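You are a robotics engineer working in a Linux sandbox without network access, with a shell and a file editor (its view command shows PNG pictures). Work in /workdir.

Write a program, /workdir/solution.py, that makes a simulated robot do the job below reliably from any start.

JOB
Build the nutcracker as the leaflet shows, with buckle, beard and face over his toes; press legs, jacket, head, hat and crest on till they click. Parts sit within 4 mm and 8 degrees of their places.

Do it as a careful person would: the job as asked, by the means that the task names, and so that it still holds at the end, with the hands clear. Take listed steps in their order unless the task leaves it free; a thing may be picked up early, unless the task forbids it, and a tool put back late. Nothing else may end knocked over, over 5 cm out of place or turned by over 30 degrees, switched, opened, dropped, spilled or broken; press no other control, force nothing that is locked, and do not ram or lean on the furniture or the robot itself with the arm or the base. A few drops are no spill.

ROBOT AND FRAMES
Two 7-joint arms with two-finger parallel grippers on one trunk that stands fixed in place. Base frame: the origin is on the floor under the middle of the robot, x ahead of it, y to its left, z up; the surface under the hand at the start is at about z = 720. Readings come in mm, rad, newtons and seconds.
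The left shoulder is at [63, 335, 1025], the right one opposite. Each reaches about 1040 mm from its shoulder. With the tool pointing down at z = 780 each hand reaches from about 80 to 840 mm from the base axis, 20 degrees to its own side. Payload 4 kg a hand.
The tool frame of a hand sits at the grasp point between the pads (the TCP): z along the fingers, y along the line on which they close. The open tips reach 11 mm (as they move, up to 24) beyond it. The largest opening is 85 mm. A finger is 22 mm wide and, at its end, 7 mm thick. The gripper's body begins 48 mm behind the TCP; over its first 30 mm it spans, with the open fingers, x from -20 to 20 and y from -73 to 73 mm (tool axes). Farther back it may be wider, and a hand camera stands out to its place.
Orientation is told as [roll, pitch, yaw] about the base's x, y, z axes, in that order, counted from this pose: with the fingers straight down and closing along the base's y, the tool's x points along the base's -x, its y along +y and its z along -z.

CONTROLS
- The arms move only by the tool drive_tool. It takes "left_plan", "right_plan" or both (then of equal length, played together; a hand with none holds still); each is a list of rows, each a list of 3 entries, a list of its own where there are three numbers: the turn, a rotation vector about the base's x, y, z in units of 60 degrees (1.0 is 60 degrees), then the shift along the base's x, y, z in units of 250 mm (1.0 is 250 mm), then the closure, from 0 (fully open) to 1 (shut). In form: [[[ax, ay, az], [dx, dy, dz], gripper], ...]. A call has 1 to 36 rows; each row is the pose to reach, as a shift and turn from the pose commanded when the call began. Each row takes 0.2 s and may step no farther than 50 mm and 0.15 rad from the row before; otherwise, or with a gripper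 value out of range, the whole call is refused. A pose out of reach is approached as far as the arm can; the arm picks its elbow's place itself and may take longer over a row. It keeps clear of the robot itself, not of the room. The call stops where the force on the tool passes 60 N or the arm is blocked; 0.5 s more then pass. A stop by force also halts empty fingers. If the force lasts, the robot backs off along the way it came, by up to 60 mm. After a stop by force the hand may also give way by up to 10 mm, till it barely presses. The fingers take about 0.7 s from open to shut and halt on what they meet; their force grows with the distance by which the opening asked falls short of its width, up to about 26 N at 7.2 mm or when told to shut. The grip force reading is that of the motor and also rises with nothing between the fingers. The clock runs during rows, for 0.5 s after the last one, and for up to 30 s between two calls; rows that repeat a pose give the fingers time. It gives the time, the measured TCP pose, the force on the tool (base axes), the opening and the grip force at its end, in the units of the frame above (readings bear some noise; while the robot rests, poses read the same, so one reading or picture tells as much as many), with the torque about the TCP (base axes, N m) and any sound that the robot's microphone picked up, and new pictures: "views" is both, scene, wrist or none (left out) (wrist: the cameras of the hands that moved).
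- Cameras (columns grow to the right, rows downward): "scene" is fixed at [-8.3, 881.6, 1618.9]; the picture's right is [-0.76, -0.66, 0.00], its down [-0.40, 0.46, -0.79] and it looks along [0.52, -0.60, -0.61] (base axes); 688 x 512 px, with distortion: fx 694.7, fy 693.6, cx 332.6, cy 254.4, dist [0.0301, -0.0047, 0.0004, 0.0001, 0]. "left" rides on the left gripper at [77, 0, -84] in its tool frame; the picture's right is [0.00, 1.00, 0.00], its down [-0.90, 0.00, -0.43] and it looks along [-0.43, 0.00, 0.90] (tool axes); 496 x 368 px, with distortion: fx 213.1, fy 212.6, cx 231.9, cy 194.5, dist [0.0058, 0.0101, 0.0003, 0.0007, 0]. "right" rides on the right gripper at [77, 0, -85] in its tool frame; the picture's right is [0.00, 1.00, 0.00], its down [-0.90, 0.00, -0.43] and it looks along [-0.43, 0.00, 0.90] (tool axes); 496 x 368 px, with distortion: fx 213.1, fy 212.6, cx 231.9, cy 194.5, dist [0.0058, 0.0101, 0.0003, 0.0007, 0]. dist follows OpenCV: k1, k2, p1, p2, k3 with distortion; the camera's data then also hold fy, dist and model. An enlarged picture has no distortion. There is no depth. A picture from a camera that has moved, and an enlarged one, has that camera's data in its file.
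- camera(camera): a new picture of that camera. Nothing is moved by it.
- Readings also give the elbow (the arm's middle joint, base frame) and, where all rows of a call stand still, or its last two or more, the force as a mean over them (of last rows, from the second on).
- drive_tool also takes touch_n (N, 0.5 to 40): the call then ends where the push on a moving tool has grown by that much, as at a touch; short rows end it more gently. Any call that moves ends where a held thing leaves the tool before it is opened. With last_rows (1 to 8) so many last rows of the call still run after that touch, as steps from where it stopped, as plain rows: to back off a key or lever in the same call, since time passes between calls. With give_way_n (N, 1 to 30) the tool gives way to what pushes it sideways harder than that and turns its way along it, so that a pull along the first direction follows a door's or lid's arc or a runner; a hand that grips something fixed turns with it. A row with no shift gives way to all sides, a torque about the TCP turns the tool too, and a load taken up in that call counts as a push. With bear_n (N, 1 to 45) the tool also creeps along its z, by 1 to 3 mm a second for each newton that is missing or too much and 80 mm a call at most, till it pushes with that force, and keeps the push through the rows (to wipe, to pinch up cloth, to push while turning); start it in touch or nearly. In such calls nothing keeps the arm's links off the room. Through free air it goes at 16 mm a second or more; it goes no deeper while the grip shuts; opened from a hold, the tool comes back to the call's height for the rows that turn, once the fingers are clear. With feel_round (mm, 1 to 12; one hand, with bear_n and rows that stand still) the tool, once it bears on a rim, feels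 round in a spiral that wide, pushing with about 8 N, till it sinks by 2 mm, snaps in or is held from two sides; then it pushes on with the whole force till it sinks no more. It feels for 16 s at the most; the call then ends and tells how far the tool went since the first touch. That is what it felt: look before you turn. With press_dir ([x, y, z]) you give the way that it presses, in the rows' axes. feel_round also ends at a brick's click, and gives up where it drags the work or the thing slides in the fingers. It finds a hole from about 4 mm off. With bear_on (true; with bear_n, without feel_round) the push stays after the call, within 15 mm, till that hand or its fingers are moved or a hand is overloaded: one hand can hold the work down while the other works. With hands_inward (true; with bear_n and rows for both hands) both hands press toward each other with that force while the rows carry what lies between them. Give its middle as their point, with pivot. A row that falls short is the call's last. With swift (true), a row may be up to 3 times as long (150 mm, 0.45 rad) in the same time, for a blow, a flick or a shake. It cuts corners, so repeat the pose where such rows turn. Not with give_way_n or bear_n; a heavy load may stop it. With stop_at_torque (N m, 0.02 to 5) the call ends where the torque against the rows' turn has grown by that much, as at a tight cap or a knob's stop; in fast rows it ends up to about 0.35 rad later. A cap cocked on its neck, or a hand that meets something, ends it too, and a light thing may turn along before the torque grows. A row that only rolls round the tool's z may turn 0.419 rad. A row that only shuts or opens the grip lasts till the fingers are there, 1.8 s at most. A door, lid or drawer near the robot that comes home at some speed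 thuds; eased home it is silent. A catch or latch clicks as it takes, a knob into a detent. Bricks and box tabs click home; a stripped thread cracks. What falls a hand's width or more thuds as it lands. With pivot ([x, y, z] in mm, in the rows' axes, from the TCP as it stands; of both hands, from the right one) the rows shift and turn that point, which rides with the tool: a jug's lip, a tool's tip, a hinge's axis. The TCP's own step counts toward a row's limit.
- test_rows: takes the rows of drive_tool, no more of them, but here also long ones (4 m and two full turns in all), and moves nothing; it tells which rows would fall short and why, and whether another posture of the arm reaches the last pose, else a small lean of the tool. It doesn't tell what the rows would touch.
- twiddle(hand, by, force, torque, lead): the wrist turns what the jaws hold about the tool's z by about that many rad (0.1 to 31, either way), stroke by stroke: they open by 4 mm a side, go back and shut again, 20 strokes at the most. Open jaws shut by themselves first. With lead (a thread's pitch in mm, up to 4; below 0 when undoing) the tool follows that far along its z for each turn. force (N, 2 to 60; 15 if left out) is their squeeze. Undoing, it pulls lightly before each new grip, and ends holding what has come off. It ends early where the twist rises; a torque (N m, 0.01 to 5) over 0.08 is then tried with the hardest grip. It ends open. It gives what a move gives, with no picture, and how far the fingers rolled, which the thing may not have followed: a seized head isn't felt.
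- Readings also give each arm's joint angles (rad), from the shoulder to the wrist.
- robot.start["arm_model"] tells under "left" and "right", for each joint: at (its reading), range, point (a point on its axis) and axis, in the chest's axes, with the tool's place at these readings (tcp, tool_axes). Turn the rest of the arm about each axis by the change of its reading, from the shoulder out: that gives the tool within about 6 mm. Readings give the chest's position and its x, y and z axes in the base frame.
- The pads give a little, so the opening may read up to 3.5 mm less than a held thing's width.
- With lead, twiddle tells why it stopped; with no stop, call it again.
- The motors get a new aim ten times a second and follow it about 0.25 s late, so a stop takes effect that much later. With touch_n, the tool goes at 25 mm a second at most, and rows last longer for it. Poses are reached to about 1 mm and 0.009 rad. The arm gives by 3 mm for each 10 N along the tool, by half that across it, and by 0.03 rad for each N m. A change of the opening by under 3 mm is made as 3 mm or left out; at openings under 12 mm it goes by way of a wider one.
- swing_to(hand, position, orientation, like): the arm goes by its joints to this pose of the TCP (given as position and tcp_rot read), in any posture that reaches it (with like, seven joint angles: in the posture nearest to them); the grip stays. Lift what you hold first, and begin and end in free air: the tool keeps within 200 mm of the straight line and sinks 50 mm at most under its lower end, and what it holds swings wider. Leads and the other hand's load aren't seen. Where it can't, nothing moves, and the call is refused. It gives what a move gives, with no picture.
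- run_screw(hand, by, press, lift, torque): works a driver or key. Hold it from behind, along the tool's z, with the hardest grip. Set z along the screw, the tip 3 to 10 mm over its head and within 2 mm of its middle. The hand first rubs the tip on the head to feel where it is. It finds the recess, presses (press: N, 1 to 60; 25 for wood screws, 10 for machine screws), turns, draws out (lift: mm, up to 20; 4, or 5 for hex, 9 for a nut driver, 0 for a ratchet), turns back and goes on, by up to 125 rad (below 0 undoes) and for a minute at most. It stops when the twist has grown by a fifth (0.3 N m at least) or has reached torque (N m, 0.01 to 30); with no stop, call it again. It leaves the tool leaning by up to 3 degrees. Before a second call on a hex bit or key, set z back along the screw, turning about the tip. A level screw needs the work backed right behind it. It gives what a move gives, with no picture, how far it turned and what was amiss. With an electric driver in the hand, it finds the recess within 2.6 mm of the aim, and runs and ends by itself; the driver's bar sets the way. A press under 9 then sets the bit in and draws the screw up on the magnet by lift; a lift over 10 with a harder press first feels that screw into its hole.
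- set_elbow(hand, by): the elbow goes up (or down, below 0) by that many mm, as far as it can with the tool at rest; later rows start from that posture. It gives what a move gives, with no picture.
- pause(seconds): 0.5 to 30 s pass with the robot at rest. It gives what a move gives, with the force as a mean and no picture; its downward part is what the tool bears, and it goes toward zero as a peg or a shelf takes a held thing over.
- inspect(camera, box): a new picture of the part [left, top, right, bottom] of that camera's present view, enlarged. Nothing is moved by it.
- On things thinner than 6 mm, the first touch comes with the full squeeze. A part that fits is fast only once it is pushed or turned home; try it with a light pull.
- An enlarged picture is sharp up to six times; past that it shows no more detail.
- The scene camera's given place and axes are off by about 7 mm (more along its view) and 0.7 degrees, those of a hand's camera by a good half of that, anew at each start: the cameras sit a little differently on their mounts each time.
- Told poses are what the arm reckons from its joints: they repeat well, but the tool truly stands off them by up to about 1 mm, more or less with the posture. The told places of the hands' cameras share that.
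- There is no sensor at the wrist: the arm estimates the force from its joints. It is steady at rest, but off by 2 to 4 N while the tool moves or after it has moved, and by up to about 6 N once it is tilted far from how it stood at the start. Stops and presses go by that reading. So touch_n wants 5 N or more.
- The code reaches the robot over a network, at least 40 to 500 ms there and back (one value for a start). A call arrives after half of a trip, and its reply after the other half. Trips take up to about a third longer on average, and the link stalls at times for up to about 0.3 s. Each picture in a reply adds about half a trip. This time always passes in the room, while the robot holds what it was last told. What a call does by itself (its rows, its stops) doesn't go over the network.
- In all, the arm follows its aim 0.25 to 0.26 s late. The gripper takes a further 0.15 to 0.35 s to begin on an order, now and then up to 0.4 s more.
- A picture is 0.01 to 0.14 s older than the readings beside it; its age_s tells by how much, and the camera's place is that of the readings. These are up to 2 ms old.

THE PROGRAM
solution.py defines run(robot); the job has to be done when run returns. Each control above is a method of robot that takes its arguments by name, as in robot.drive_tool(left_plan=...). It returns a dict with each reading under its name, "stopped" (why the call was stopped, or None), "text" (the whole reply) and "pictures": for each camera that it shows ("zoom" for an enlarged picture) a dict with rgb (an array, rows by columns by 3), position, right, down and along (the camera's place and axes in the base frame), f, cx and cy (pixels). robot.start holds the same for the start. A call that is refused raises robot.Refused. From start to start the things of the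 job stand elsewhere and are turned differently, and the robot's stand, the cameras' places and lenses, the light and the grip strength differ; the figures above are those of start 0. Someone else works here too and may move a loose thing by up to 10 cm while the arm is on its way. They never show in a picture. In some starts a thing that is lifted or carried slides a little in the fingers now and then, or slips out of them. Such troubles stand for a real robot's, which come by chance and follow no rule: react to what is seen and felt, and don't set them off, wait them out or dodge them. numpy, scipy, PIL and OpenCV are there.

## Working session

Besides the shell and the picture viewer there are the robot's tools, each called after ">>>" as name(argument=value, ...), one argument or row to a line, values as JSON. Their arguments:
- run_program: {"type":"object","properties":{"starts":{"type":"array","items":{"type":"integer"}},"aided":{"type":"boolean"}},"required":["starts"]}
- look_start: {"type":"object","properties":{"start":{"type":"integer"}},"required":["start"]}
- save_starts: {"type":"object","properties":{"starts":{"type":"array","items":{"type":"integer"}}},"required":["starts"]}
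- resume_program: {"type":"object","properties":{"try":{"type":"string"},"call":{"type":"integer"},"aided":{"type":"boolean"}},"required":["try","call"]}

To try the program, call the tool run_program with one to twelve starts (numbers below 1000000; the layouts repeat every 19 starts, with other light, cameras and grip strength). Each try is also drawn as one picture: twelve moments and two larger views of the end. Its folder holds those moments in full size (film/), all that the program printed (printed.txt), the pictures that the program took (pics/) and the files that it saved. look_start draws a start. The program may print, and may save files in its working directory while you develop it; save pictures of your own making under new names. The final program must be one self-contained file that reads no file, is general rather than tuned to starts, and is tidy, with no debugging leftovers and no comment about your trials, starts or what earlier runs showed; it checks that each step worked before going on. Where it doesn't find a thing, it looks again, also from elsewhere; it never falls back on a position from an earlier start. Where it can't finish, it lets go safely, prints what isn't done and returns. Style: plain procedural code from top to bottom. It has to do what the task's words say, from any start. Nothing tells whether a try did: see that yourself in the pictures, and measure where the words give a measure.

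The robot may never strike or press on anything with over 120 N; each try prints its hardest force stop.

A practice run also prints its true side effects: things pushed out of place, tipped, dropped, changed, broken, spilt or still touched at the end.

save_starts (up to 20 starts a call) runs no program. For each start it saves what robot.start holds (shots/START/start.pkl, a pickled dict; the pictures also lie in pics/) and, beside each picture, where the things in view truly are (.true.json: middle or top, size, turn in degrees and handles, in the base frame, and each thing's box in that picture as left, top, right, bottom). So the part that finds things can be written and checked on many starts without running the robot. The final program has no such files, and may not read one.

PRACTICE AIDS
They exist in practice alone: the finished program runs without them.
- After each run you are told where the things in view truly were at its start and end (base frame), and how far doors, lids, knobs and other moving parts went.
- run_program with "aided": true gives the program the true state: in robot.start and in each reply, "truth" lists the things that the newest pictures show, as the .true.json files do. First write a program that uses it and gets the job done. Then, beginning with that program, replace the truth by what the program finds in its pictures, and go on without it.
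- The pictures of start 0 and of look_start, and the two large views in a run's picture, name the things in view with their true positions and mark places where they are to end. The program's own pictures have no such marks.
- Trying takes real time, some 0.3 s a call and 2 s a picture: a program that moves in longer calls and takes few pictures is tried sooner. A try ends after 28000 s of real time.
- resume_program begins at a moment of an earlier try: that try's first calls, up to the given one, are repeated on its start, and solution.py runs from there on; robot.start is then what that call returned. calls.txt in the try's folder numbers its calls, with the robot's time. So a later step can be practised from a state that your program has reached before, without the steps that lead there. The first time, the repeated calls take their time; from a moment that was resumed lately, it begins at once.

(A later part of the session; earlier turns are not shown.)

```bash
cd /workdir && cat src/e_plan.py src/f_steps.py
```

```text
# ---------------------------------------------------------------- planning grips

def grip_lines(point, headings, dislike=0.0, lean=0):
    """Ways to close the fingers about a point of a part; heading 0 closes along its y."""
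    return [(shift(point) @ turn('z', heading) @ turn('x', lean) @ DOWN, dislike, lean) for heading in headings]


def round_from(least):
    """Headings at least so many degrees off the part's front and back."""
    return [heading for heading in range(0, 360, 15) if least <= heading % 180 <= 180 - least]


SQUARE = (0, 90, 180, 270)
GRIP_LINES = {
    'leg': grip_lines((0, 0, 58), [0]),
    'skirt': grip_lines((0, 0, 42), SQUARE) + grip_lines((0, 0, 14), round_from(0), 0.8),
    'belt': grip_lines((0, 0, 7), round_from(45)),
    'jacket': (grip_lines((0, 0, 48), round_from(60)) + grip_lines((0, 0, 55), (0, 180), 0.5)
               + grip_lines((0, 0, 73), SQUARE, 0.8)),
    'arm': [line for lean in (0, -8, 8, -16, 16) for line in grip_lines((7.7, 0, -1), (0, 180), abs(lean) / 8, lean)],
    'head': grip_lines((0, 0, 30), round_from(45)),
    'hat': grip_lines((0, 0, 28), [0]),
    'crest': grip_lines((0, 0, 16), [0]) + grip_lines((0, 0, 14), [0], 1.5, 90),
    'staff': grip_lines((0, 0, 100), [0]) + grip_lines((0, 0, 70), [0], 0.2) + grip_lines((0, 0, 161), [0], 1.5),
}
TILTS = [0] + [side * tilt for tilt in (12, 25, 38, 50, 63, 76, 90, 110, 130) for side in (1, -1)]
PAD_SPOTS = [(0, 16, 0), (0, 10, 0.25), (0, 7, 0.5), (0, 5, 0.8), (6, 5, 1.1), (-6, 5, 1.1), (0, 3, 1.8)]     # aside, deep, dislike
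FITS_EVERY = {'leg': 15, 'hat': 15, 'crest': 15, 'staff': 15, 'skirt': 180}       # degrees
SPARE = 14


def grips_of(kind):
    """All grips of a part: tool poses in the part's frame, with widths and dislikes."""
    if kind not in JOB.grips:
        points = np.float32(np.vstack([MODELS[kind].skin, MODELS[kind].edge[::2]]))
        rows = []
        for line, dislike, lean in GRIP_LINES[kind]:
            for tilt in TILTS:
                for aside, deep, shallow in PAD_SPOTS:
                    tips = line @ turn('y', tilt) @ shift(aside, 0, deep)
                    x, y, z = apply(inverse(tips), points).T
                    between_pads = y[(np.abs(x) < 11) & (z < 0) & (z > -38)]
                    width, off = np.ptp(between_pads), (between_pads.max() + between_pads.min()) / 2
                    if width > 74 or abs(off) > 3 or (lean in (-16, -8, 8, 16) and deep != 10):
                        continue
                    pose = tips @ shift(0, off, -tip(width))
                    if box_distance(pose[None], hand_boxes(width)[2:], points)[0] > 1:
                        rows.append((pose, width, dislike + shallow, lean * (abs(lean) < 45)))
        JOB.grips[kind] = Bag(**dict(zip(('pose', 'width', 'dislike', 'lean'), map(np.array, zip(*rows)))))
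    return JOB.grips[kind]


def turned_copies(name, pose):
    return [pose @ turn('z', yaw) for yaw in range(0, 360, FITS_EVERY.get(kind_of(name), 360))]


def free_spots(name, cloud):
    """A few roomy places on the table, among the things that stood there."""
    spots = np.mgrid[570:780:25, -500:550:25, :1].reshape(3, -1).T + JOB.table * UP
    for side in ((30, 0), (-30, 0), (0, 30), (0, -30)):
        spots = spots[JOB.top.find_simplex(spots[:, :2] + side) >= 0]
    room = cloud.tree.query(spots + 20 * UP)[0]
    worth = np.minimum(room, 120) - norm(spots - JOB.poses[name][:3, 3]) / 12 - np.abs(spots[:, 0] - 650) / 10
    chosen = []
    for i in np.argsort(-worth):
        if room[i] > 62 and len(chosen) < 5 and all(norm(spots[i] - other) > 80 for other in chosen):
            chosen.append(spots[i])
    return chosen


def halts(name, cloud, resting):
    """Poses in which the part could be put down on the way, to be taken anew."""
    kind = kind_of(name)
    rests = [] if kind in ('arm', 'staff') else [np.eye(4)]
    if resting[2, 2] < 0.7:
        level = turn('z', -np.degrees(np.arctan2(resting[1, 2], resting[0, 2]))) @ resting
        rests.append(lying(kind, np.degrees(np.arctan2(level[2, 1], -level[2, 0]))))
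    return [shift(spot) @ turn('z', yaw) @ rest for spot in free_spots(name, cloud) for rest in rests
            for yaw in range(0, 360, 15)]


def tightness(hand, pose, width, cloud):
    """How cramped it is to take or leave a part at this tool pose; endless where the hand doesn't fit."""
    room = clearance(hand, np.array([pose, shift(25 * UP) @ pose]), width, cloud).min()
    if room > 1:
        backed = np.array([pose @ shift(0, 0, -far) for far in (0, 30, 60)])
        room = min(room, clearance(hand, backed, min(width + SPARE, 85), cloud).min())
    return 1.5 * ramp(room, 12, 1) ** 2 if room > 1 else np.inf


def plan(name, goals, holder=None):
    """The first move of the easiest chain of at most three that takes the part to one of the goals.

    A move takes the part with one hand and leaves it at a goal or on a free spot of the table. With a holder, the
    first move goes on with the grip that this hand has.
    """
    grips, cloud, hands = grips_of(kind_of(name)), obstacles(name), list(HANDS.values())
    count = len(grips.pose)
    poses, widths = np.vstack([grips.pose] * 2), np.tile(grips.width, 2)
    dislikes, owners = np.tile(grips.dislike, 2) + 4, np.repeat([0, 1], count)
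    starts = turned_copies(name, JOB.poses[name])
    if holder:
        poses, widths = np.vstack([poses, inverse(holder.hold)[None]]), np.r_[widths, holder.width]
        dislikes, owners, starts = np.r_[dislikes, np.inf], np.r_[owners, hands.index(holder)], []
    stations, cost, checked = [], np.zeros((0, len(poses))), np.zeros((0, len(poses)), bool)
    boxes = np.array([hand_boxes(width + extra) for extra in (0, SPARE) for width in np.minimum(widths, 85 - extra)])
    for with_halts in (False, True):
        added = halts(name, cloud, JOB.poses[name]) if with_halts else goals + starts
        rows = np.zeros((len(added), len(poses)))
        for row, station in zip(rows, added):
            tools = station @ poses
            row[(above_table(np.vstack([tools] * 2), boxes).reshape(2, -1) < 1.3).any(0)] = np.inf
            for i, hand in enumerate(hands):
                wanted = (owners == i) & (row == 0)
                row[wanted] = effort(hand, tools[wanted]) + 0.1 * with_halts
                if not with_halts and len(starts) and any(station is start for start in starts):
                    row[wanted] += 0.25 * ramp(np.sum(tools[wanted, :3, :3] * tool(hand)[:3, :3], (1, 2)), 3, 2.8)
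        stations += added
        cost, checked = np.vstack([cost, rows]), np.vstack([checked, np.isinf(rows)])
        while chain := cheapest_chain(cost, dislikes, len(goals), len(starts), 3 if with_halts else 1):
            unchecked = [(station, grip, rivals) for station, grip, rivals in chain if not checked[station, grip]]
            if not unchecked:
                grip, end = chain[0][1], chain[0 if holder else 1][0]
                return Bag(hand=hands[owners[grip]], width=widths[grip], lean=grips.lean[grip % count],
                           grasp=stations[chain[0][0]] @ poses[grip], end=stations[end],
                           goal=end if end < len(goals) else None)
            for station, grip, rivals in unchecked:
                order = np.argsort(np.where(checked[station], np.inf, cost[station] + rivals))
                for other in {grip, *order[:25 if with_halts else 8]}:
                    if not checked[station, other]:
                        cost[station, other] += tightness(hands[owners[other]], stations[station] @ poses[other],
                                                          widths[other], cloud)
                        checked[station, other] = True
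    return None


def cheapest_chain(cost, dislikes, goals, starts, moves):
    """The (station, grip, cost of each grip otherwise) at each taking and leaving along the cheapest chain.

    Rows of cost are stations: goals, starts, then halts. Columns are grips; with no starts the last is in hand.
    """
    to_go = np.r_[np.zeros(goals), np.full(len(cost) - goals, np.inf)]
    stages = []
    for _ in range(moves):
        leaving = cost + to_go[:, None]
        carrying = leaving.min(0)
        taking = cost + (carrying + dislikes)
        stages.append((leaving.argmin(0), taking.argmin(1), carrying + dislikes))
        best = taking.min(1)
        to_go = np.r_[np.zeros(goals), np.full(starts, np.inf), best[goals + starts:]]
    if np.isinf(best[goals:goals + starts].min() if starts else carrying[-1]):
        return []
    chain, station = [], goals + best[goals:goals + starts].argmin() if starts else None
    for leave, take, onward in stages[::-1]:
        grip, so_far = len(dislikes) - 1, np.full(len(dislikes), np.inf)
        if station is not None:
            grip, so_far = take[station], cost[station] + dislikes
            chain.append((station, grip, onward))
        station = leave[grip]
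        chain.append((station, grip, so_far))
        if station < goals:
            return chain


# ---------------------------------------------------------------- the steps of the leaflet

LEG_PLACES = [shift(14.5, 0, 24), shift(-14.5, 0, 24)]
ARM_PLACES = [shift(32.8, 0, 189), shift(-32.8, 0, 189) @ turn('z', 180)]
STEPS = {       # part: its places on the plinth, what carries it, how far it slides on, whether it clicks
    'leg 1': (LEG_PLACES, ['plinth'], 13, True),
    'leg 2': (LEG_PLACES, ['plinth'], 13, True),
    'skirt': ([shift(0, 0, 92)], ['leg 1', 'leg 2'], 11, False),
    'belt': ([shift(0, 0, 120)], ['skirt'], 23, False),
    'jacket': ([shift(0, 0, 131)], ['skirt', 'belt'], 12, True),
    'arm 1': (ARM_PLACES, ['jacket'], 12.5, False),
    'arm 2': (ARM_PLACES, ['jacket'], 12.5, False),
    'head': ([shift(0, 0, 197)], ['jacket'], 11, True),
    'hat': ([shift(0, 0, 239)], ['head'], 11, True),
    'crest': ([shift(0, 0, 279)], ['hat'], 9, True),
    'staff': ([shift(-47, -28, 5)], ['plinth'], 19, False),
}


def backed_off(hand, pose):
    """The two poses by which the open hand comes to this one, the farther first."""
    return within_reach(hand, pose @ shift(0, 0, -65)), pose @ shift(0, 0, -28)


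def let_go(hand, rest):
    """Opens the fingers, leaving the part at this pose, and draws back along them."""
    JOB.poses[hand.load], hand.load = rest, None
    fingers(hand, min(hand.width + SPARE, 85))
    far, near = backed_off(hand, tool(hand))
    drive(hand, [*between(tool(hand), near, step=10), *between(near, far), far])


def lose(hand):
    """The part has left the fingers: waits for it to come to rest and finds it again."""
    name, fell_from = hand.load, tool(hand) @ hand.hold
    print(f'The {name} slipped out of the {hand.name} hand.')
    hand.load = None
    fingers(hand, 85)
    JOB.reply = JOB.robot.pause(seconds=2)
    if apart(fell_from, JOB.poses[name])[0] > 150 or not look_at_part(hand, name, True):
        JOB.poses[name] = shift(*fell_from[:2, 3], JOB.table)
        search_for(name)


def still_held(hand):
    return reading(hand, 'finger_gap') > max(hand.width - 8, 3)


def take(name, move):
    """Grips the part and lifts it. Returns early, to have the move planned anew, where things aren't as planned."""
    hand, model = move.hand, model_of(name)
    middle = shift(model.middle * UP)
    grip, planned = inverse(JOB.poses[name]) @ move.grasp, JOB.poses[name]
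    hand.opening = min(move.width + SPARE, 85)
    far, near = backed_off(hand, move.grasp)
    if not travel(hand, far, then=[near, move.grasp, shift(28 * UP) @ move.grasp]):
        JOB.shunned.append((hand, move.grasp))
        return
    if not look_at_part(hand, name, True):
        return search_for(name)
    moved, swung = apart(JOB.poses[name] @ middle, planned @ middle)
    grasp = JOB.poses[name] @ grip
    if moved > 8 or swung > 8 or np.isinf(tightness(hand, grasp, move.width, obstacles(name)) + effort(hand, grasp)):
        return
    seen, near = JOB.poses[name], backed_off(hand, grasp)[1]
    if not drive(hand, [*between(tool(hand), near, step=5), *between(near, grasp, step=4), grasp], touch_n=10):
        JOB.shunned.append((hand, grasp))
    elif look_at_part(hand, name, False) and apart(JOB.poses[name] @ middle, seen @ middle)[0] < 3:
        settle(hand, JOB.poses[name] @ grip)
        if move.width - 7 < fingers(hand, 0) < move.width + 4:
            return lift(hand, name, grip, move.lean)
        fingers(hand, min(move.width + SPARE, 85))
        JOB.shunned.append((hand, grasp))
    drive(hand, [*between(tool(hand), near, step=10), *between(near, far), far])


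def lift(hand, name, grip, lean):
    hand.load, hand.width = name, float(reading(hand, 'finger_gap'))
    hand.hold = inverse(tool(hand)) @ JOB.poses[name]
    hand.hold[1, 3] = inverse(grip)[1, 3] + (hand.hold[1, :3] - inverse(grip)[1, :3]) @ -grip[:3, 3]
    slide(hand, shift(28 * UP) @ tool(hand), step=6)
    if not look_at_load(hand, lean) and not still_held(hand):
        lose(hand)


def set_down(hand, rest):
    """Puts the held part down on the table."""
    name = hand.load
    pose = rest @ inverse(hand.hold)
    if not travel(hand, shift(25 * UP) @ pose, then=[pose]):
        return JOB.shunned.append((hand, pose))
    look_at_load(hand)
    moved, swung = apart(rest @ inverse(hand.hold), pose)
    if still_held(hand) and moved < 4 and swung < 4:
        pose = rest @ inverse(hand.hold)
        slide(hand, shift(8 * UP) @ pose)
        slide(hand, shift(-1.5 * UP) @ pose, step=2, touch_n=7)
        let_go(hand, rest)


def lookout(hand, hover, carriers):
    """A pose near the hover from which the camera sees the top of the carriers well."""
    points = np.vstack([apply(JOB.poses[name], model_of(name).skin[::10]) for name in carriers])
    target = hover @ hand.hold
    points = points[np.argsort(norm(points - target[:3, 3]))[:80]]
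    aside = unit(hover[:3, 0] * [1, 1, 0] + 1e-3 * hover[:3, 2])
    poses = [within_reach(hand, shift(up * UP - across * aside) @ hover @ shift(0, 0, -back))
             for up in (0, 30, 60, 90) for across in (0, 35, 70) for back in (0, 50)]
    rooms = clearance(hand, np.array(poses), hand.width, obstacles(hand.load), True)
    costs = []
    for pose, room in zip(poses, rooms):
        hand.lens.pose = pose @ hand.mount
        eye = hand.lens.pose[:3, 3]
        others = [name for name in JOB.poses if name != hand.load]
        covered = hidden(blockers(hand, pose, points.mean(0), 30, others), points, eye) | ~in_picture(hand.lens, points)
        steep = unit(eye - points.mean(0))[2]
        costs.append(3 * covered.mean() + norm(eye - points.mean(0)) / 250 - steep + apart(pose, hover)[0] / 400
                     + 10 * (room < 12 and pose is not poses[0]) + 10 * (not in_reach(posture(hand, pose))))
    return poses[np.argmin(costs)]


def measure_figure(hand, place, carriers):
    """Measures the figure, then the parts that carry this place. Gives the place's pose, or None if they have gone."""
    plinth, whole = JOB.poses['plinth'], figure()
    part = merged([(model_of(name), JOB.placed.get(name, np.eye(4))) for name in carriers])
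    view = snap(hand, apply(plinth, part.corners), 25, without=['plinth', *JOB.placed])
    guesses = [plinth @ turn('z', yaw) for yaw in (0, -4, 4)]
    fit = locate(whole, view, guesses, (9, 9, 0), 1.5, (4, 4, 0.7, 0.15, 0.15, 2))
    if fit.quality < LIKELY:
        return None
    set_pose('plinth', frame(fit.pose[:3, :3], fit.pose[:3, 3]))
    view.blockers = blockers(hand, tool(hand), apply(fit.pose, part.middle), 40, carriers)
    return refine(part, fit.pose, view, np.eye(3), np.array([0.7, 0.7, 0.4, 0.3, 0.3, 1]), 1.2) @ place


def press(hand, force, rows, **options):
    """Bears straight down. Tells whether something clicked."""
    drive(hand, rows, bear_n=force, press_dir=[0, 0, -1], **options)
    return 'snap' in JOB.reply['text'] or 'click' in JOB.reply['text']


def put_on(hand, name, place):
    """Slides the held part onto its place and presses it home. Gives 'home', 'blocked' or None."""
    _, carriers, depth, clicks = STEPS[name]
    seat = JOB.poses['plinth'] @ place @ inverse(hand.hold)
    rise = shift((depth + 7) * UP)
    if not travel(hand, lookout(hand, rise @ seat, carriers), then=[rise @ seat, seat]):
        return JOB.shunned.append((hand, seat))
    target = measure_figure(hand, place, carriers)
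    if target is None:
        return search_for('plinth')
    seat = target @ inverse(hand.hold)
    if not travel(hand, rise @ seat, then=[seat]):
        return JOB.shunned.append((hand, seat))
    look_at_load(hand)
    moved, swung = apart(target @ inverse(hand.hold), seat)
    if not still_held(hand) or moved > 4 or swung > 4:
        return None
    seat = target @ inverse(hand.hold)
    mouth = apply(hand.hold, np.array([-13.3, 0, -12]) if kind_of(name) == 'arm' else np.zeros(3))
    settle(hand, shift((depth + 4) * UP) @ seat, mouth)

    def to_go():
        return tool(hand)[2, 3] - seat[2, 3]

    def downward():
        return shift(-(to_go() + 1) * UP) @ tool(hand)

    slide(hand, downward(), step=2.5, touch_n=8)
    clicked = 'snap' in JOB.reply['text']
    if to_go() > 4:
        start = tool(hand)
        wiggle = [shift(1.5 * np.cos(a), 1.5 * np.sin(a), 0) @ about(apply(start, mouth), turn('z', 4 * np.sin(a / 2))) @ start
                  for a in np.arange(1, 13) * np.pi / 3]
        clicked |= press(hand, 9, wiggle + [start] * 2)
    if to_go() > 4:
        slide(hand, rise @ seat, step=6)
        return 'blocked'
    for force in (22, 32, 42) if clicks else ():
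        clicked = clicked or press(hand, force, [tool(hand)] * 8)
    if not still_held(hand):
        return None
    let_go(hand, target)
    return 'home' if clicked or not clicks else None


def sits_right(hand, name, place):
    """Looks whether the part is within a few mm and degrees of its place; notes where it is if not."""
    model, wanted = model_of(name), JOB.poses['plinth'] @ place
    view = snap(hand, apply(wanted, model.corners), 12, without=[name])
    fit = locate(model, view, [shift(4 * UP) @ wanted], (4.5, 4.5, 7.5), 1.5, (3, 3, 2, 1.5, 1.5, 4), np.eye(3))
    JOB.poses[name] = nearest_alike(name, fit.pose, wanted)
    middle = shift(model.middle * UP)
    off, askew = apart(JOB.poses[name] @ middle, wanted @ middle)
    return fit.quality > LIKELY and off < 3.5 and askew < 7


def fit_part(name):
    """Takes the part to its place, by as many moves and tries as that needs."""
    places = [place for place in STEPS[name][0] if all(place is not taken for taken in JOB.placed.values())]
    options = [(place, copy) for place in places for copy in turned_copies(name, place)]
    JOB.shunned = []
    for _ in range(30):
        hand = next((hand for hand in HANDS.values() if hand.load), None)
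        if hand and not still_held(hand):
            lose(hand)
            continue
        move = plan(name, [JOB.poses['plinth'] @ copy for _, copy in options], hand)
        if move is None:
            raise GiveUp(f'no grip takes the {name} to its place')
        if hand is None:
            take(name, move)
        elif move.goal is None:
            set_down(hand, move.end)
        else:
            place, copy = options[move.goal]
            outcome = put_on(hand, name, copy)
            if outcome == 'blocked' and name == 'skirt':
                hand.hold = hand.hold @ turn('z', 90)       # its two holes can't be seen from above
            if outcome == 'home' and sits_right(hand, name, copy):
                JOB.placed[name] = place
                JOB.poses[name] = JOB.poses['plinth'] @ place
                return
    raise GiveUp(f'the {name} would not go on')


def run(robot):
    begin(robot)
    try:
        survey(['leaflet', 'board', 'plinth'])
        JOB.table = np.mean([calibrate(hand) for hand in list(HANDS.values())[::-1]])
        survey(['leaflet', 'board', *LOOSE])
        feet = np.vstack([apply(pose, model_of(name).corners)[:, :2] for name, pose in JOB.poses.items()])
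        JOB.top = Delaunay(feet[ConvexHull(feet).vertices])
        for name in STEPS:
            fit_part(name)
        print('The nutcracker is built.')
    except GiveUp as reason:
        print(f'Stopped: {reason}. Not done: {", ".join(name for name in STEPS if name not in JOB.placed)}.')
    for hand in HANDS.values():
        park(hand)
```

View /workdir/start0/pics/000_scene.png

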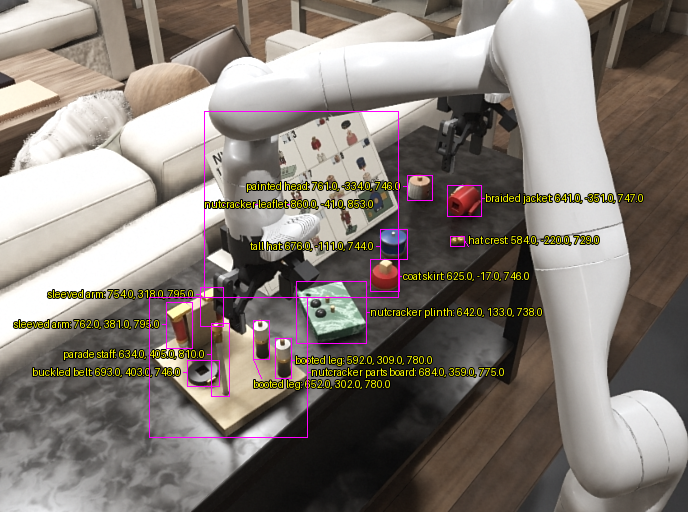

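>>> run_program(
  starts=[0],
)

```text
start 0: the program crashed; ended at 4 s after 3 calls; force stops 0; side effects: none; picture: runs/010_start0/film.png
truly, at the start (base frame, mm): nutcracker plinth middle [642.0, 133.0, 738.0], turned 151.0 degrees; coat skirt middle [625.0, -17.0, 746.0], turned 1.0 degrees; buckled belt middle [693.0, 403.0, 746.0], turned -97.0 degrees; sleeved arm middle [754.0, 318.0, 795.0], turned -97.0 degrees; sleeved arm middle [762.0, 381.0, 795.0], turned 83.0 degrees; parade staff middle [634.0, 405.0, 810.0], turned -97.0 degrees; booted leg middle [592.0, 309.0, 780.0], turned -97.0 degrees; booted leg middle [652.0, 302.0, 780.0], turned -97.0 degrees; braided jacket middle [641.0, -351.0, 747.0], turned 136.0 degrees; painted head middle [761.0, -334.0, 746.0], turned -55.0 degrees; tall hat middle [676.0, -111.0, 744.0], turned 117.0 degrees; hat crest middle [584.0, -220.0, 729.0], turned -123.0 degrees; nutcracker parts board middle [684.0, 359.0, 775.0], turned -97.0 degrees; nutcracker leaflet middle [860.0, -41.0, 853.0], turned -91.0 degrees
truly, at the end (base frame, mm): nutcracker plinth middle [642.0, 133.0, 738.0], turned 151.0 degrees; coat skirt middle [625.0, -17.0, 746.0], turned 1.0 degrees; buckled belt middle [693.0, 403.0, 746.0], turned -97.0 degrees; sleeved arm middle [754.0, 318.0, 795.0], turned -97.0 degrees; sleeved arm middle [762.0, 381.0, 795.0], turned 83.0 degrees; parade staff middle [634.0, 405.0, 810.0], turned -97.0 degrees; booted leg middle [592.0, 309.0, 780.0], turned -97.0 degrees; booted leg middle [652.0, 302.0, 780.0], turned -97.0 degrees; braided jacket middle [641.0, -351.0, 747.0], turned 136.0 degrees; painted head middle [761.0, -334.0, 746.0], turned -55.0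 degrees; tall hat middle [676.0, -111.0, 744.0], turned 117.0 degrees; hat crest middle [584.0, -220.0, 729.0], turned -123.0 degrees; nutcracker parts board middle [684.0, 359.0, 775.0], turned -97.0 degrees; nutcracker leaflet middle [860.0, -41.0, 853.0], turned -91.0 degrees

Traceback (most recent call last):
  File "solution.py", line 1503, in run
    _run(_Rec(robot))
    ~~~~^^^^^^^^^^^^^
  File "solution.py", line 1417, in run
    survey(['leaflet', 'board', 'plinth'])
    ~~~~~~^^^^^^^^^^^^^^^^^^^^^^^^^^^^^^^^
  File "solution.py", line 905, in survey
    views = [(hand, overview(hand, 330 * hand.side)) for hand in HANDS.values()]
                    ~~~~~~~~^^^^^^^^^^^^^^^^^^^^^^^
  File "solution.py", line 880, in overview
    return snap(hand)
  File "solution.py", line 771, in snap
    if apart(before, tool(hand))[0] < 0.3:
                     ~~~~^^^^^^
  File "solution.py", line 455, in tool
    return frame(Rot.from_euler('xyz', reading(hand, 'tcp_rot')).as_matrix(), reading(hand, 'position')) @ DOWN
                                       ~~~~~~~^^^^^^^^^^^^^^^^^
  File "solution.py", line 451, in reading
    return np.array(JOB.reply[f'{hand.name}_{what}'], float)
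                    ~~~~~~~~~^^^^^^^^^^^^^^^^^^^^^^^
KeyError: 'left_tcp_rot'
```

>>> run_program(
  starts=[0],
  aided=true,
)

```text
start 0: the program ran to its end; ended at 188 s after 233 calls; force stops 0; side effects: none; picture: runs/011_start0/film.png
truly, at the start (base frame, mm): nutcracker plinth middle [642.0, 133.0, 738.0], turned 151.0 degrees; coat skirt middle [625.0, -17.0, 746.0], turned 1.0 degrees; buckled belt middle [693.0, 403.0, 746.0], turned -97.0 degrees; sleeved arm middle [754.0, 318.0, 795.0], turned -97.0 degrees; sleeved arm middle [762.0, 381.0, 795.0], turned 83.0 degrees; parade staff middle [634.0, 405.0, 810.0], turned -97.0 degrees; booted leg middle [592.0, 309.0, 780.0], turned -97.0 degrees; booted leg middle [652.0, 302.0, 780.0], turned -97.0 degrees; braided jacket middle [641.0, -351.0, 747.0], turned 136.0 degrees; painted head middle [761.0, -334.0, 746.0], turned -55.0 degrees; tall hat middle [676.0, -111.0, 744.0], turned 117.0 degrees; hat crest middle [584.0, -220.0, 729.0], turned -123.0 degrees; nutcracker parts board middle [684.0, 359.0, 775.0], turned -97.0 degrees; nutcracker leaflet middle [860.0, -41.0, 853.0], turned -91.0 degrees
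truly, at the end (base frame, mm): nutcracker plinth middle [642.0, 133.0, 738.0], turned 151.0 degrees; coat skirt middle [625.0, -17.0, 746.0], turned 1.0 degrees; buckled belt middle [693.0, 403.0, 746.0], turned -97.0 degrees; sleeved arm middle [754.0, 318.0, 795.0], turned -97.0 degrees; sleeved arm middle [762.0, 381.0, 795.0], turned 83.0 degrees; parade staff middle [634.0, 405.0, 810.0], turned -97.0 degrees; booted leg middle [592.0, 309.0, 780.0], turned -97.0 degrees; booted leg middle [652.0, 302.0, 780.0], turned -97.0 degrees; braided jacket middle [641.0, -351.0, 747.0], turned 136.0 degrees; painted head middle [761.0, -334.0, 746.0], turned -55.0 degrees; tall hat middle [676.0, -111.0, 744.0], turned 117.0 degrees; hat crest middle [584.0, -220.0, 729.0], turned -123.0 degrees
Stopped: survey only. Not done: leg 1, leg 2, skirt, belt, jacket, arm 1, arm 2, head, hat, crest, staff.
```

```bash
cd /workdir && grep -v ' \. ' runs/011_start0/log.txt | cut -c1-220 | head -120
```

```text
[2 t4 c0] = travel True left
[5 t8 c0] = travel True right
[11 t13 c1] > find leaflet
[17 t17 c1]  = locate f1 p7 leaflet q0.71 e0.59 c0.93 n72 [949.9  47.  721.4][ 0.   0.1 88.9]
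[23 t22 c2]  = locate f2 p10 leaflet q0.93 e0.95 c0.90 n72 [763.7 -38.4 720. ][ -0.2   0.1 -90.6]
[23 t22 c2] < find True
[23 t22 c2] > find board
[29 t27 c2]  = locate f3 p13 board q0.79 e0.85 c0.71 n72 [681.8 358.3 709.3][ -0.5  -0.2 -97.2]
[29 t27 c2] < find True
[29 t27 c2] > find plinth
[35 t31 c3]  = locate f4 p16 figure q0.89 e0.84 c0.97 n72 [638.3 132.7 721.3][ -0.1  -0.5 151.2]
[35 t31 c3] < find True
[35 t31 c3] > calibrate right
[35 t31 c3]   > park left
[37 t35 c3]    = travel True left
[39 t38 c3]  = travel True right
[45 t42 c4]  = locate f5 p19 plinth q0.83 e0.81 c0.85 n3 [640.2 132.3 721.2][ -1.    0.3 150.8]
[45 t42 c4]  = solve_eye 1 res 0.06 eye [ 0.2 -0.2  1. ] [-0.93, 0.17, 0.14] plinth [635.6 131.3 720.2][ -0.1  -0.5 150.9]
[46 t42 c4]   test: right hand would fall short: row 17, 18 (row 17: joint 7 at its end (1 is at the shoulder); short by 0.0 mm and 0.07 rad; another posture of the arm reaches the last pose)
[47 t42 c4]   test: right hand would fall short: row 17, 18 (row 17: joint 7 at its end (1 is at the shoulder); short by 0.0 mm and 0.07 rad; another posture of the arm reaches the last pose)
[48 t42 c4]   test: right hand would fall short: row 17, 18 (row 17: joint 7 at its end (1 is at the shoulder); short by 1.0 mm and 0.07 rad; another posture of the arm reaches the last pose)
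[49 t42 c4]   test: right hand would fall short: row 17, 18 (row 17: joint 7 at its end (1 is at the shoulder); short by 1.0 mm and 0.07 rad; another posture of the arm reaches the last pose)
[50 t42 c4]   test: right hand would fall short: row 17, 18 (row 17: joint 7 at its end (1 is at the shoulder); short by 0.0 mm and 0.07 rad; another posture of the arm reaches the last pose)
[51 t42 c4]   test: right hand would fall short: row 17, 18 (row 17: joint 7 at its end (1 is at the shoulder); short by 0.0 mm and 0.07 rad; another posture of the arm reaches the last pose)
[52 t42 c4]   test: right hand would fall short: row 17, 18 (row 17: joint 7 at its end (1 is at the shoulder); short by 1.0 mm and 0.07 rad; another posture of the arm reaches the last pose)
[53 t42 c4]   test: right hand would fall short: row 17, 18 (row 17: joint 7 at its end (1 is at the shoulder); short by 1.0 mm and 0.07 rad; another posture of the arm reaches the last pose)
[53 t42 c4]  = travel False right
[55 t47 c4]  = travel True right
[61 t51 c5]  = locate f6 p22 plinth q0.90 e0.88 c0.93 n3 [640.1 126.5 721.9][  1.1   0.2 150.2]
[61 t51 c5]  = solve_eye 2 res 0.17 eye [ 0.6 -1.5  0.8] [0.09, -0.25, 0.32] plinth [641.5 132.7 720.3][ -0.1  -0.5 150.4]
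[63 t55 c5]  = travel True right
[64 t55 c5]  = locate f7 p23 plinth q0.91 e0.86 c0.97 n3 [640.9 132.8 720. ][  0.1   0.1 150.3]
[64 t55 c5]  = solve_eye 3 res 0.15 eye [ 0.7 -1.2 -0.7] [-0.09, -0.37, 0.98] plinth [640.7 132.4 721.6][ -0.1  -0.5 149.8]
[66 t58 c5]  = travel True right
[72 t62 c6]  = locate f8 p26 plinth q0.86 e0.82 c0.92 n3 [640.6 132.4 721.1][ -0.3  -0.8 149.8]
[72 t62 c6]  = solve_eye 4 res 0.14 eye [ 0.  -1.6 -0.2] [-0.08, -0.22, 0.87] plinth [641.  132.6 721. ][ -0.1  -0.5 149.9]
[74 t66 c6]  = travel True right
[75 t66 c6]  = locate f9 p27 plinth q0.87 e0.87 c0.87 n3 [641.7 132.8 720.7][ -0.2   0.1 149.9]
[75 t66 c6]  = solve_eye 5 res 0.15 eye [-0.3 -1.3  0.1] [0.07, -0.17, 0.93] plinth [641.2 132.8 720.7][ -0.1  -0.5 149.9]
[75 t66 c6] < calibrate 720.6621079199613
[75 t66 c6] > calibrate left
[75 t66 c6]   > park right
[77 t70 c6]    = travel True right
[79 t74 c7]  = travel True left
[85 t78 c7]  = locate f10 p30 plinth q0.88 e0.84 c0.94 n3 [635.3 132.4 712.1][  0.5  -0.5 150.5]
[85 t78 c7]  = solve_eye 1 res 0.04 eye [ 0.   2.1 -7. ] [0.07, -0.33, -0.14] plinth [636.7 134.2 719.2][ -0.1  -0.5 150.4]
[87 t81 c7]  = travel True left
[88 t81 c7]  = locate f11 p31 plinth q0.85 e0.83 c0.88 n3 [643.9 126.8 719.6][  0.5   0.5 150.2]
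[88 t81 c7]  = solve_eye 2 res 0.10 eye [ 2.8  0.3 -9.3] [0.8, -0.6, 0.02] plinth [642.5 132.6 719.3][ -0.1  -0.5 150.1]
[89 t81 c8]   test: left hand would fall short: row 17, 18, 19 (row 17: joint 7 at its end (1 is at the shoulder); short by 1.0 mm and 1.641 rad; another posture of the arm reaches the last pose)
[90 t81 c8]   test: left hand would fall short: row 17, 18, 19 (row 17: joint 7 at its end (1 is at the shoulder); short by 1.0 mm and 1.641 rad; another posture of the arm reaches the last pose)
[91 t81 c8]   test: left hand would fall short: row 9, 10, 11, 12, 13, 14, 15, 16, 17 (row 9: joint 7 at its end (1 is at the shoulder); short by 3.0 mm and 0.122 rad; another posture of the arm reaches the last pose)
[92 t81 c8]   test: left hand would fall short: row 9, 10, 11, 12, 13, 14, 15, 16, 17 (row 9: joint 7 at its end (1 is at the shoulder); short by 2.0 mm and 0.122 rad; another posture of the arm reaches the last pose)
[93 t81 c8]   test: left hand would fall short: row 17, 18, 19 (row 17: joint 7 at its end (1 is at the shoulder); short by 1.0 mm and 1.641 rad; another posture of the arm reaches the last pose)
[94 t81 c8]   test: left hand would fall short: row 17, 18, 19 (row 17: joint 7 at its end (1 is at the shoulder); short by 1.0 mm and 1.641 rad; another posture of the arm reaches the last pose)
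[95 t81 c8]   test: left hand would fall short: row 9, 10, 11, 12, 13, 14, 15, 16, 17 (row 9: joint 7 at its end (1 is at the shoulder); short by 3.0 mm and 0.122 rad; another posture of the arm reaches the last pose)
[96 t81 c8]   test: left hand would fall short: row 9, 10, 11, 12, 13, 14, 15, 16, 17 (row 9: joint 7 at its end (1 is at the shoulder); short by 2.0 mm and 0.122 rad; another posture of the arm reaches the last pose)
[96 t81 c8]  = travel False left
[97 t81 c8]   test: left hand would fall short: row 17, 18, 19, 20, 21, 22, 23, 24, 25 (row 17: joint 7 at its end (1 is at the shoulder); short by 1.0 mm and 1.71 rad; another posture of the arm reaches the last pose)
[98 t81 c8]   test: left hand would fall short: row 17, 18, 19, 20, 21, 22, 23, 24, 25 (row 17: joint 7 at its end (1 is at the shoulder); short by 2.0 mm and 1.676 rad; another posture of the arm reaches the last pose)
[99 t81 c8]   test: left hand would fall short: row 9, 10, 11 (row 9: joint 7 at its end (1 is at the shoulder); short by 5.0 mm and 0.192 rad; another posture of the arm reaches the last pose)
[100 t81 c8]   test: left hand would fall short: row 9, 10, 11 (row 9: joint 7 at its end (1 is at the shoulder); short by 3.0 mm and 0.175 rad; another posture of the arm reaches the last pose)
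[101 t81 c9]   test: left hand would fall short: row 17, 18, 19, 20, 21, 22, 23, 24, 25 (row 17: joint 7 at its end (1 is at the shoulder); short by 1.0 mm and 1.71 rad; another posture of the arm reaches the last pose)
[102 t81 c9]   test: left hand would fall short: row 17, 18, 19, 20, 21, 22, 23, 24, 25 (row 17: joint 7 at its end (1 is at the shoulder); short by 2.0 mm and 1.676 rad; another posture of the arm reaches the last pose)
[103 t81 c9]   test: left hand would fall short: row 9, 10, 11 (row 9: joint 7 at its end (1 is at the shoulder); short by 5.0 mm and 0.192 rad; another posture of the arm reaches the last pose)
[104 t81 c9]   test: left hand would fall short: row 9, 10, 11 (row 9: joint 7 at its end (1 is at the shoulder); short by 3.0 mm and 0.175 rad; another posture of the arm reaches the last pose)
[104 t81 c9]  = travel False left
[106 t88 c9]  = travel True left
[107 t88 c9]  = locate f12 p32 plinth q0.90 e0.86 c0.96 n3 [642.4 133.2 720.2][ -0.6  -0.4 150.1]
[107 t88 c9]  = solve_eye 3 res 0.15 eye [ 2.4 -0.4 -9.4] [0.59, -0.49, -0.18] plinth [642.2 132.7 719.7][ -0.1  -0.5 150.3]
[108 t88 c10]   test: left hand would fall short: row 18 (row 18: joint 7 at its end (1 is at the shoulder); short by 0.0 mm and 0.087 rad; another posture of the arm reaches the last pose)
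[109 t88 c10]   test: left hand would fall short: row 18 (row 18: joint 7 at its end (1 is at the shoulder); short by 0.0 mm and 0.087 rad; another posture of the arm reaches the last pose)
[111 t93 c10]  = travel True left
[112 t93 c10]  = locate f13 p33 plinth q0.85 e0.89 c0.81 n3 [643.1 132.2 718.5][ -0.1   0.7 150.2]
[112 t93 c10]  = solve_eye 4 res 0.20 eye [ 1.1  0.8 -9.2] [0.88, -0.15, -0.29] plinth [642.3 132.4 719.7][ -0.1  -0.5 150.6]
[113 t93 c10]   test: left hand would fall short: row 17, 18, 19, 20, 21, 22, 23, 24, 25, 26 (row 17: joint 7 at its end (1 is at the shoulder); short by 2.0 mm and 2.915 rad; another posture of the arm reaches the last 
[114 t93 c10]   test: left hand would fall short: row 17, 18, 19, 20, 21, 22, 23, 24, 25, 26 (row 17: joint 7 at its end (1 is at the shoulder); short by 1.0 mm and 2.915 rad; another posture of the arm reaches the last 
[115 t93 c10]   test: left hand would fall short: row 3, 4, 5, 6, 7, 8, 9, 10 (row 3: joint 7 at its end (1 is at the shoulder); short by 5.0 mm and 0.175 rad; another posture of the arm reaches the last pose)
[116 t93 c10]   test: left hand would fall short: row 3, 4, 5, 6, 7, 8, 9, 10 (row 3: joint 7 at its end (1 is at the shoulder); short by 7.0 mm and 0.192 rad; another posture of the arm reaches the last pose)
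[117 t93 c10]   test: left hand would fall short: row 17, 18, 19, 20, 21, 22, 23, 24, 25, 26 (row 17: joint 7 at its end (1 is at the shoulder); short by 2.0 mm and 2.915 rad; another posture of the arm reaches the last 
[118 t93 c10]   test: left hand would fall short: row 17, 18, 19, 20, 21, 22, 23, 24, 25, 26 (row 17: joint 7 at its end (1 is at the shoulder); short by 1.0 mm and 2.915 rad; another posture of the arm reaches the last 
[119 t93 c10]   test: left hand would fall short: row 3, 4, 5, 6, 7, 8, 9, 10 (row 3: joint 7 at its end (1 is at the shoulder); short by 5.0 mm and 0.175 rad; another posture of the arm reaches the last pose)
[120 t93 c10]   test: left hand would fall short: row 3, 4, 5, 6, 7, 8, 9, 10 (row 3: joint 7 at its end (1 is at the shoulder); short by 7.0 mm and 0.192 rad; another posture of the arm reaches the last pose)
[120 t93 c10]  = travel False left
[121 t93 c11]   test: left hand would fall short: row 18, 19, 20 (row 18: joint 7 at its end (1 is at the shoulder); short by 1.0 mm and 2.827 rad; another posture of the arm reaches the last pose)
[122 t93 c11]   test: left hand would fall short: row 18, 19, 20 (row 18: joint 7 at its end (1 is at the shoulder); short by 0.0 mm and 2.81 rad; another posture of the arm reaches the last pose)
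[123 t93 c11]   test: left hand would fall short: row 3, 4, 5, 6, 7, 8, 9, 10, 11, 12, 13, 14, 15, 16, 17 (row 3: joint 7 at its end (1 is at the shoulder); short by 1.0 mm and 0.14 rad; another posture of the arm reache
[124 t93 c11]   test: left hand would fall short: row 3, 4, 5, 6, 7, 8, 9, 10, 11, 12, 13, 14, 15, 16, 17 (row 3: joint 7 at its end (1 is at the shoulder); short by 0.0 mm and 0.14 rad; another posture of the arm reache
[125 t93 c11]   test: left hand would fall short: row 18, 19, 20 (row 18: joint 7 at its end (1 is at the shoulder); short by 1.0 mm and 2.827 rad; another posture of the arm reaches the last pose)
[126 t93 c11]   test: left hand would fall short: row 18, 19, 20 (row 18: joint 7 at its end (1 is at the shoulder); short by 0.0 mm and 2.81 rad; another posture of the arm reaches the last pose)
[127 t93 c11]   test: left hand would fall short: row 3, 4, 5, 6, 7, 8, 9, 10, 11, 12, 13, 14, 15, 16, 17 (row 3: joint 7 at its end (1 is at the shoulder); short by 1.0 mm and 0.14 rad; another posture of the arm reache
[128 t93 c11]   test: left hand would fall short: row 3, 4, 5, 6, 7, 8, 9, 10, 11, 12, 13, 14, 15, 16, 17 (row 3: joint 7 at its end (1 is at the shoulder); short by 0.0 mm and 0.14 rad; another posture of the arm reache
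[128 t93 c11]  = travel False left
[130 t100 c11]  = travel True left
[135 t103 c12]  = locate f14 p36 plinth q0.82 e0.82 c0.83 n3 [642.6 131.8 718.6][  0.1  -0.  150.6]
[135 t103 c12]  = solve_eye 5 res 0.19 eye [ 0.8  1.  -9.2] [0.92, -0.05, -0.37] plinth [642.3 132.4 719.5][ -0.1  -0.5 150.7]
[135 t103 c12] < calibrate 719.5189206876322
[137 t107 c12] = travel True left
[145 t114 c12] = travel True right
[151 t118 c12] > find leaflet
[157 t122 c13]  = locate f15 p45 leaflet q0.57 e0.42 c0.90 n72 [983.2 172.4 717.9][-0.1 -0.7 80.2]
[163 t127 c14]  = locate f16 p48 leaflet q0.92 e0.94 c0.88 n72 [770.8 -39.  720.4][ -0.2   0.4 -91.5]
[163 t127 c14] < find True
[163 t127 c14] > find board
[169 t132 c15]  = locate f17 p51 board q0.75 e0.74 c0.76 n72 [686.2 358.4 720. ][-0.4 -0.3 83.2]
[169 t132 c15] < find True
[169 t132 c15] > find hat
[175 t137 c15]  = locate f18 p54 hat q0.92 e0.90 c0.94 n37 [ 679.  -111.5  719.4][-0.2 -0.5  2.4]
[175 t137 c15] < find True
[175 t137 c15] > find jacket
[181 t142 c16]  = locate f19 p57 jacket q0.87 e0.82 c0.94 n420 [ 649.5 -311.7  747.7]zyz[ -95.7   87.2 -173.7]
[181 t142 c16] < find True
[181 t142 c16] > find skirt
[187 t147 c17]  = locate f20 p60 skirt q0.96 e0.96 c0.97 n117 [628.6 -14.8 722.4][-0.1 -0.6 90.5]
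[187 t147 c17] < find True
[187 t147 c17] > find head
[193 t152 c18]  = locate f21 p63 head q0.56 e0.51 c0.66 n324 [ 473.2 -680.8  750. ]zyz[  -1.8   98.2 -124. ]
[199 t157 c19]  = locate f22 p66 head q0.53 e0.46 c0.64 n324 [ 604.5 -655.3  752. ]zyz[179.   97.3 -70.9]
[205 t162 c20]  = locate f23 p69 head q0.31 e0.17 c0.78 n324 [503.2 -43.9 750.1]zyz[ -92.1   98.4 -128.2]
[211 t167 c20]  = locate f24 p72 head q0.28 e0.20 c0.50 n324 [ 525.2 -135.9  749.3]zyz[178.9  98.2 -59.6]
```

```bash
cd /workdir && grep -v 'pause\|test:' runs/011_start0/log.txt | cut -c1-200 | sed -n '14,100p' | grep -v solve_eye; tail -22 runs/011_start0/log.txt | grep -v pause | cut -c1-200; grep pause runs/011_start0/log.txt | head -8
```

```text
[35 t31 c3] < find True
[35 t31 c3] > calibrate right
[35 t31 c3]   > park left
[37 t31 c3]     . drive l 6  [ 419.6  559.7 1049.8] F [-0.2  0.5  0.9] gap 85.3 j [-0.1  1.   0.7] 
[37 t35 c3]    = travel True left
[39 t35 c3]   . drive r 9  [601.1  99.3 889. ] F [-1.1 -1.3 -2.1] gap 85.3 j [-0.1  0.8 -0.6] 
[39 t38 c3]  = travel True right
[45 t42 c4]  = locate f5 p19 plinth q0.83 e0.81 c0.85 n3 [640.2 132.3 721.2][ -1.    0.3 150.8]
[53 t42 c4]  = travel False right
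[55 t42 c4]   . drive r 7  [571.6 150.5 890.2] F [ 0.  -3.3 -0.8] gap 85.3 j [0.4 1.1 0.1] 
[55 t47 c4]  = travel True right
[61 t51 c5]  = locate f6 p22 plinth q0.90 e0.88 c0.93 n3 [640.1 126.5 721.9][  1.1   0.2 150.2]
[63 t51 c5]   . drive r 12  [640.8 106.6 837.4] F [-1. -1.  0.] gap 85.3 j [-0.6  1.  -1.8] 
[63 t55 c5]  = travel True right
[64 t55 c5]  = locate f7 p23 plinth q0.91 e0.86 c0.97 n3 [640.9 132.8 720. ][  0.1   0.1 150.3]
[66 t55 c5]   . drive r 7  [636.7  75.9 866.2] F [-0.4 -1.2 -1. ] gap 85.3 j [ 0.3  1.  -0.8] 
[66 t58 c5]  = travel True right
[72 t62 c6]  = locate f8 p26 plinth q0.86 e0.82 c0.92 n3 [640.6 132.4 721.1][ -0.3  -0.8 149.8]
[74 t62 c6]   . drive r 13  [619.2 104.8 852.8] F [-1.9 -0.5 -1. ] gap 85.3 j [1.1 1.  1.5] 
[74 t66 c6]  = travel True right
[75 t66 c6]  = locate f9 p27 plinth q0.87 e0.87 c0.87 n3 [641.7 132.8 720.7][ -0.2   0.1 149.9]
[75 t66 c6] < calibrate 720.6621079199613
[75 t66 c6] > calibrate left
[75 t66 c6]   > park right
[77 t66 c6]     . drive r 12  [ 420.2 -559.8 1050.8] F [-0.2 -0.2  1.2] gap 85.3 j [-0.2  1.   0.8] 
[77 t70 c6]    = travel True right
[79 t70 c7]   . drive l 9  [645.  132.6 897.2] F [-0.6  2.6  0.4] gap 85.3 j [ 0.5  1.3 -0.6] 
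[79 t74 c7]  = travel True left
[85 t78 c7]  = locate f10 p30 plinth q0.88 e0.84 c0.94 n3 [635.3 132.4 712.1][  0.5  -0.5 150.5]
[87 t78 c7]   . drive l 10  [608.6 135.2 846.5] F [0.1 0.6 0.6] gap 85.3 j [-0.5  0.5 -2. ] 
[87 t81 c7]  = travel True left
[88 t81 c7]  = locate f11 p31 plinth q0.85 e0.83 c0.88 n3 [643.9 126.8 719.6][  0.5   0.5 150.2]
[96 t81 c8]  = travel False left
[104 t81 c9]  = travel False left
[106 t81 c9]   . drive l 7  [621.1 183.4 865.4] F [-0.5  1.2  0.4] gap 85.3 j [ 0.3  0.7 -1.2] 
[106 t88 c9]  = travel True left
[107 t88 c9]  = locate f12 p32 plinth q0.90 e0.86 c0.96 n3 [642.4 133.2 720.2][ -0.6  -0.4 150.1]
[111 t88 c10]   . drive l 11  [613.2 148.4 854.2] F [ 0.3 -0.9 -0.5] gap 85.3 j [-1.3  1.  -2.8] 
[111 t93 c10]  = travel True left
[112 t93 c10]  = locate f13 p33 plinth q0.85 e0.89 c0.81 n3 [643.1 132.2 718.5][ -0.1   0.7 150.2]
[120 t93 c10]  = travel False left
[128 t93 c11]  = travel False left
[130 t93 c11]   . drive l 7  [596.6 148.7 878.3] F [ 0.2  0.8 -1.5] gap 85.3 j [-0.6  0.6 -1.9] 
[130 t100 c11]  = travel True left
[135 t103 c12]  = locate f14 p36 plinth q0.82 e0.82 c0.83 n3 [642.6 131.8 718.6][  0.1  -0.  150.6]
[135 t103 c12] < calibrate 719.5189206876322
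[137 t103 c12]  . drive l 10  [ 545.1  330.1 1044.7] F [-1.7 -0.7 -0.6] gap 85.3 j [ 0.1  0.5 -0.1] 
[137 t107 c12] = travel True left
[145 t111 c12]  . drive r 6  [ 545.3 -329.7 1044.7] F [-2.7 -1.9 -1.4] gap 85.3 j [ 0.1  0.5 -0.1] 
[145 t114 c12] = travel True right
[151 t118 c12] > find leaflet
[157 t122 c13]  = locate f15 p45 leaflet q0.57 e0.42 c0.90 n72 [983.2 172.4 717.9][-0.1 -0.7 80.2]
[163 t127 c14]  = locate f16 p48 leaflet q0.92 e0.94 c0.88 n72 [770.8 -39.  720.4][ -0.2   0.4 -91.5]
[163 t127 c14] < find True
[163 t127 c14] > find board
[169 t132 c15]  = locate f17 p51 board q0.75 e0.74 c0.76 n72 [686.2 358.4 720. ][-0.4 -0.3 83.2]
[169 t132 c15] < find True
[169 t132 c15] > find hat
[175 t137 c15]  = locate f18 p54 hat q0.92 e0.90 c0.94 n37 [ 679.  -111.5  719.4][-0.2 -0.5  2.4]
[175 t137 c15] < find True
[175 t137 c15] > find jacket
[181 t142 c16]  = locate f19 p57 jacket q0.87 e0.82 c0.94 n420 [ 649.5 -311.7  747.7]zyz[ -95.7   87.2 -173.7]
[181 t142 c16] < find True
[181 t142 c16] > find skirt
[187 t147 c17]  = locate f20 p60 skirt q0.96 e0.96 c0.97 n117 [628.6 -14.8 722.4][-0.1 -0.6 90.5]
[187 t147 c17] < find True
[187 t147 c17] > find head
[193 t152 c18]  = locate f21 p63 head q0.56 e0.51 c0.66 n324 [ 473.2 -680.8  750. ]zyz[  -1.8   98.2 -124. ]
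[199 t157 c19]  = locate f22 p66 head q0.53 e0.46 c0.64 n324 [ 604.5 -655.3  752. ]zyz[179.   97.3 -70.9]
[205 t162 c20]  = locate f23 p69 head q0.31 e0.17 c0.78 n324 [503.2 -43.9 750.1]zyz[ -92.1   98.4 -128.2]
[211 t167 c20]  = locate f24 p72 head q0.28 e0.20 c0.50 n324 [ 525.2 -135.9  749.3]zyz[178.9  98.2 -59.6]
[217 t172 c21]  = locate f25 p75 head q0.51 e0.45 c0.63 n324 [ 477.4 -352.6  757.3]zyz[  0.7  98.6 -99.4]
[223 t177 c22]  = locate f26 p78 head q0.39 e0.30 c0.57 n324 [525.8  71.6 747.5]zyz[-177.8   97.6 -146.2]
[223 t177 c22] < find True
[223 t177 c22] > find crest
[229 t182 c22]  = locate f27 p81 crest q0.87 e0.84 c0.92 n37 [ 577.8 -229.6  729.8]zyz[56.3 88.1 -0.7]
[229 t182 c22] < find True
[217 t172 c21]  = locate f25 p75 head q0.51 e0.45 c0.63 n324 [ 477.4 -352.6  757.3]zyz[  0.7  98.6 -99.4]
[223 t177 c22]  = locate f26 p78 head q0.39 e0.30 c0.57 n324 [525.8  71.6 747.5]zyz[-177.8   97.6 -146.2]
[223 t177 c22] < find True
[223 t177 c22] > find crest
[229 t182 c22]  = locate f27 p81 crest q0.87 e0.84 c0.92 n37 [ 577.8 -229.6  729.8]zyz[56.3 88.1 -0.7]
[229 t182 c22] < find True
Stopped: survey only. Not done: leg 1, leg 2, skirt, belt, jacket, arm 1, arm 2, head, hat, crest, staff.
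[229 t182 c22] > park left
[231 t182 c23]   . drive l 6  [ 419.7  559.9 1050. ] F [-0.7  0.7  1.3] gap 85.3 j [-0.3  1.   0.9] 
[231 t185 c23]  = travel True left
[231 t185 c23] > park right
[233 t185 c23]   . drive r 6  [ 419.9 -560.  1050.6] F [-0.1  1.   0.6] gap 85.3 j [-0.2  1.   0.8] 
[233 t188 c23]  = travel True right
[7 t8 c0] . pause l 0 {'seconds': 0.5} [ 545.   330.4 1045.3] F [-1.6 -0.9  0.8] gap 85.3 j [ 0.3  0.5 -0.2] 
[9 t10 c0] . pause l 0 {'seconds': 0.5} [ 545.   330.4 1045.3] F [-1.5 -0.7  0.9] gap 85.3 j [ 0.3  0.5 -0.2] 
[11 t11 c1] . pause l 0 {'seconds': 0.5} [ 545.   330.4 1045.3] F [-1.5 -0.8  1. ] gap 85.3 j [ 0.3  0.5 -0.2] 
[13 t13 c1]  . pause l 0 {'seconds': 0.5} [ 545.   330.4 1045.3] F [-1.6 -0.6  0.9] gap 85.3 j [ 0.3  0.5 -0.2] 
[15 t14 c1]  . pause l 0 {'seconds': 0.5} [ 545.   330.4 1045.3] F [-1.5 -0.7  0.8] gap 85.3 j [ 0.3  0.5 -0.2] 
[17 t16 c1]  . pause l 0 {'seconds': 0.5} [ 545.   330.4 1045.3] F [-1.5 -0.7  0.8] gap 85.3 j [ 0.3  0.5 -0.2] 
[19 t17 c1]  . pause l 0 {'seconds': 0.5} [ 545.   330.4 1045.3] F [-1.6 -0.8  0.9] gap 85.3 j [ 0.3  0.5 -0.2] 
[21 t19 c1]  . pause l 0 {'seconds': 0.5} [ 545.   330.4 1045.3] F [-1.5 -0.6  0.9] gap 85.3 j [ 0.3  0.5 -0.2] 
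```

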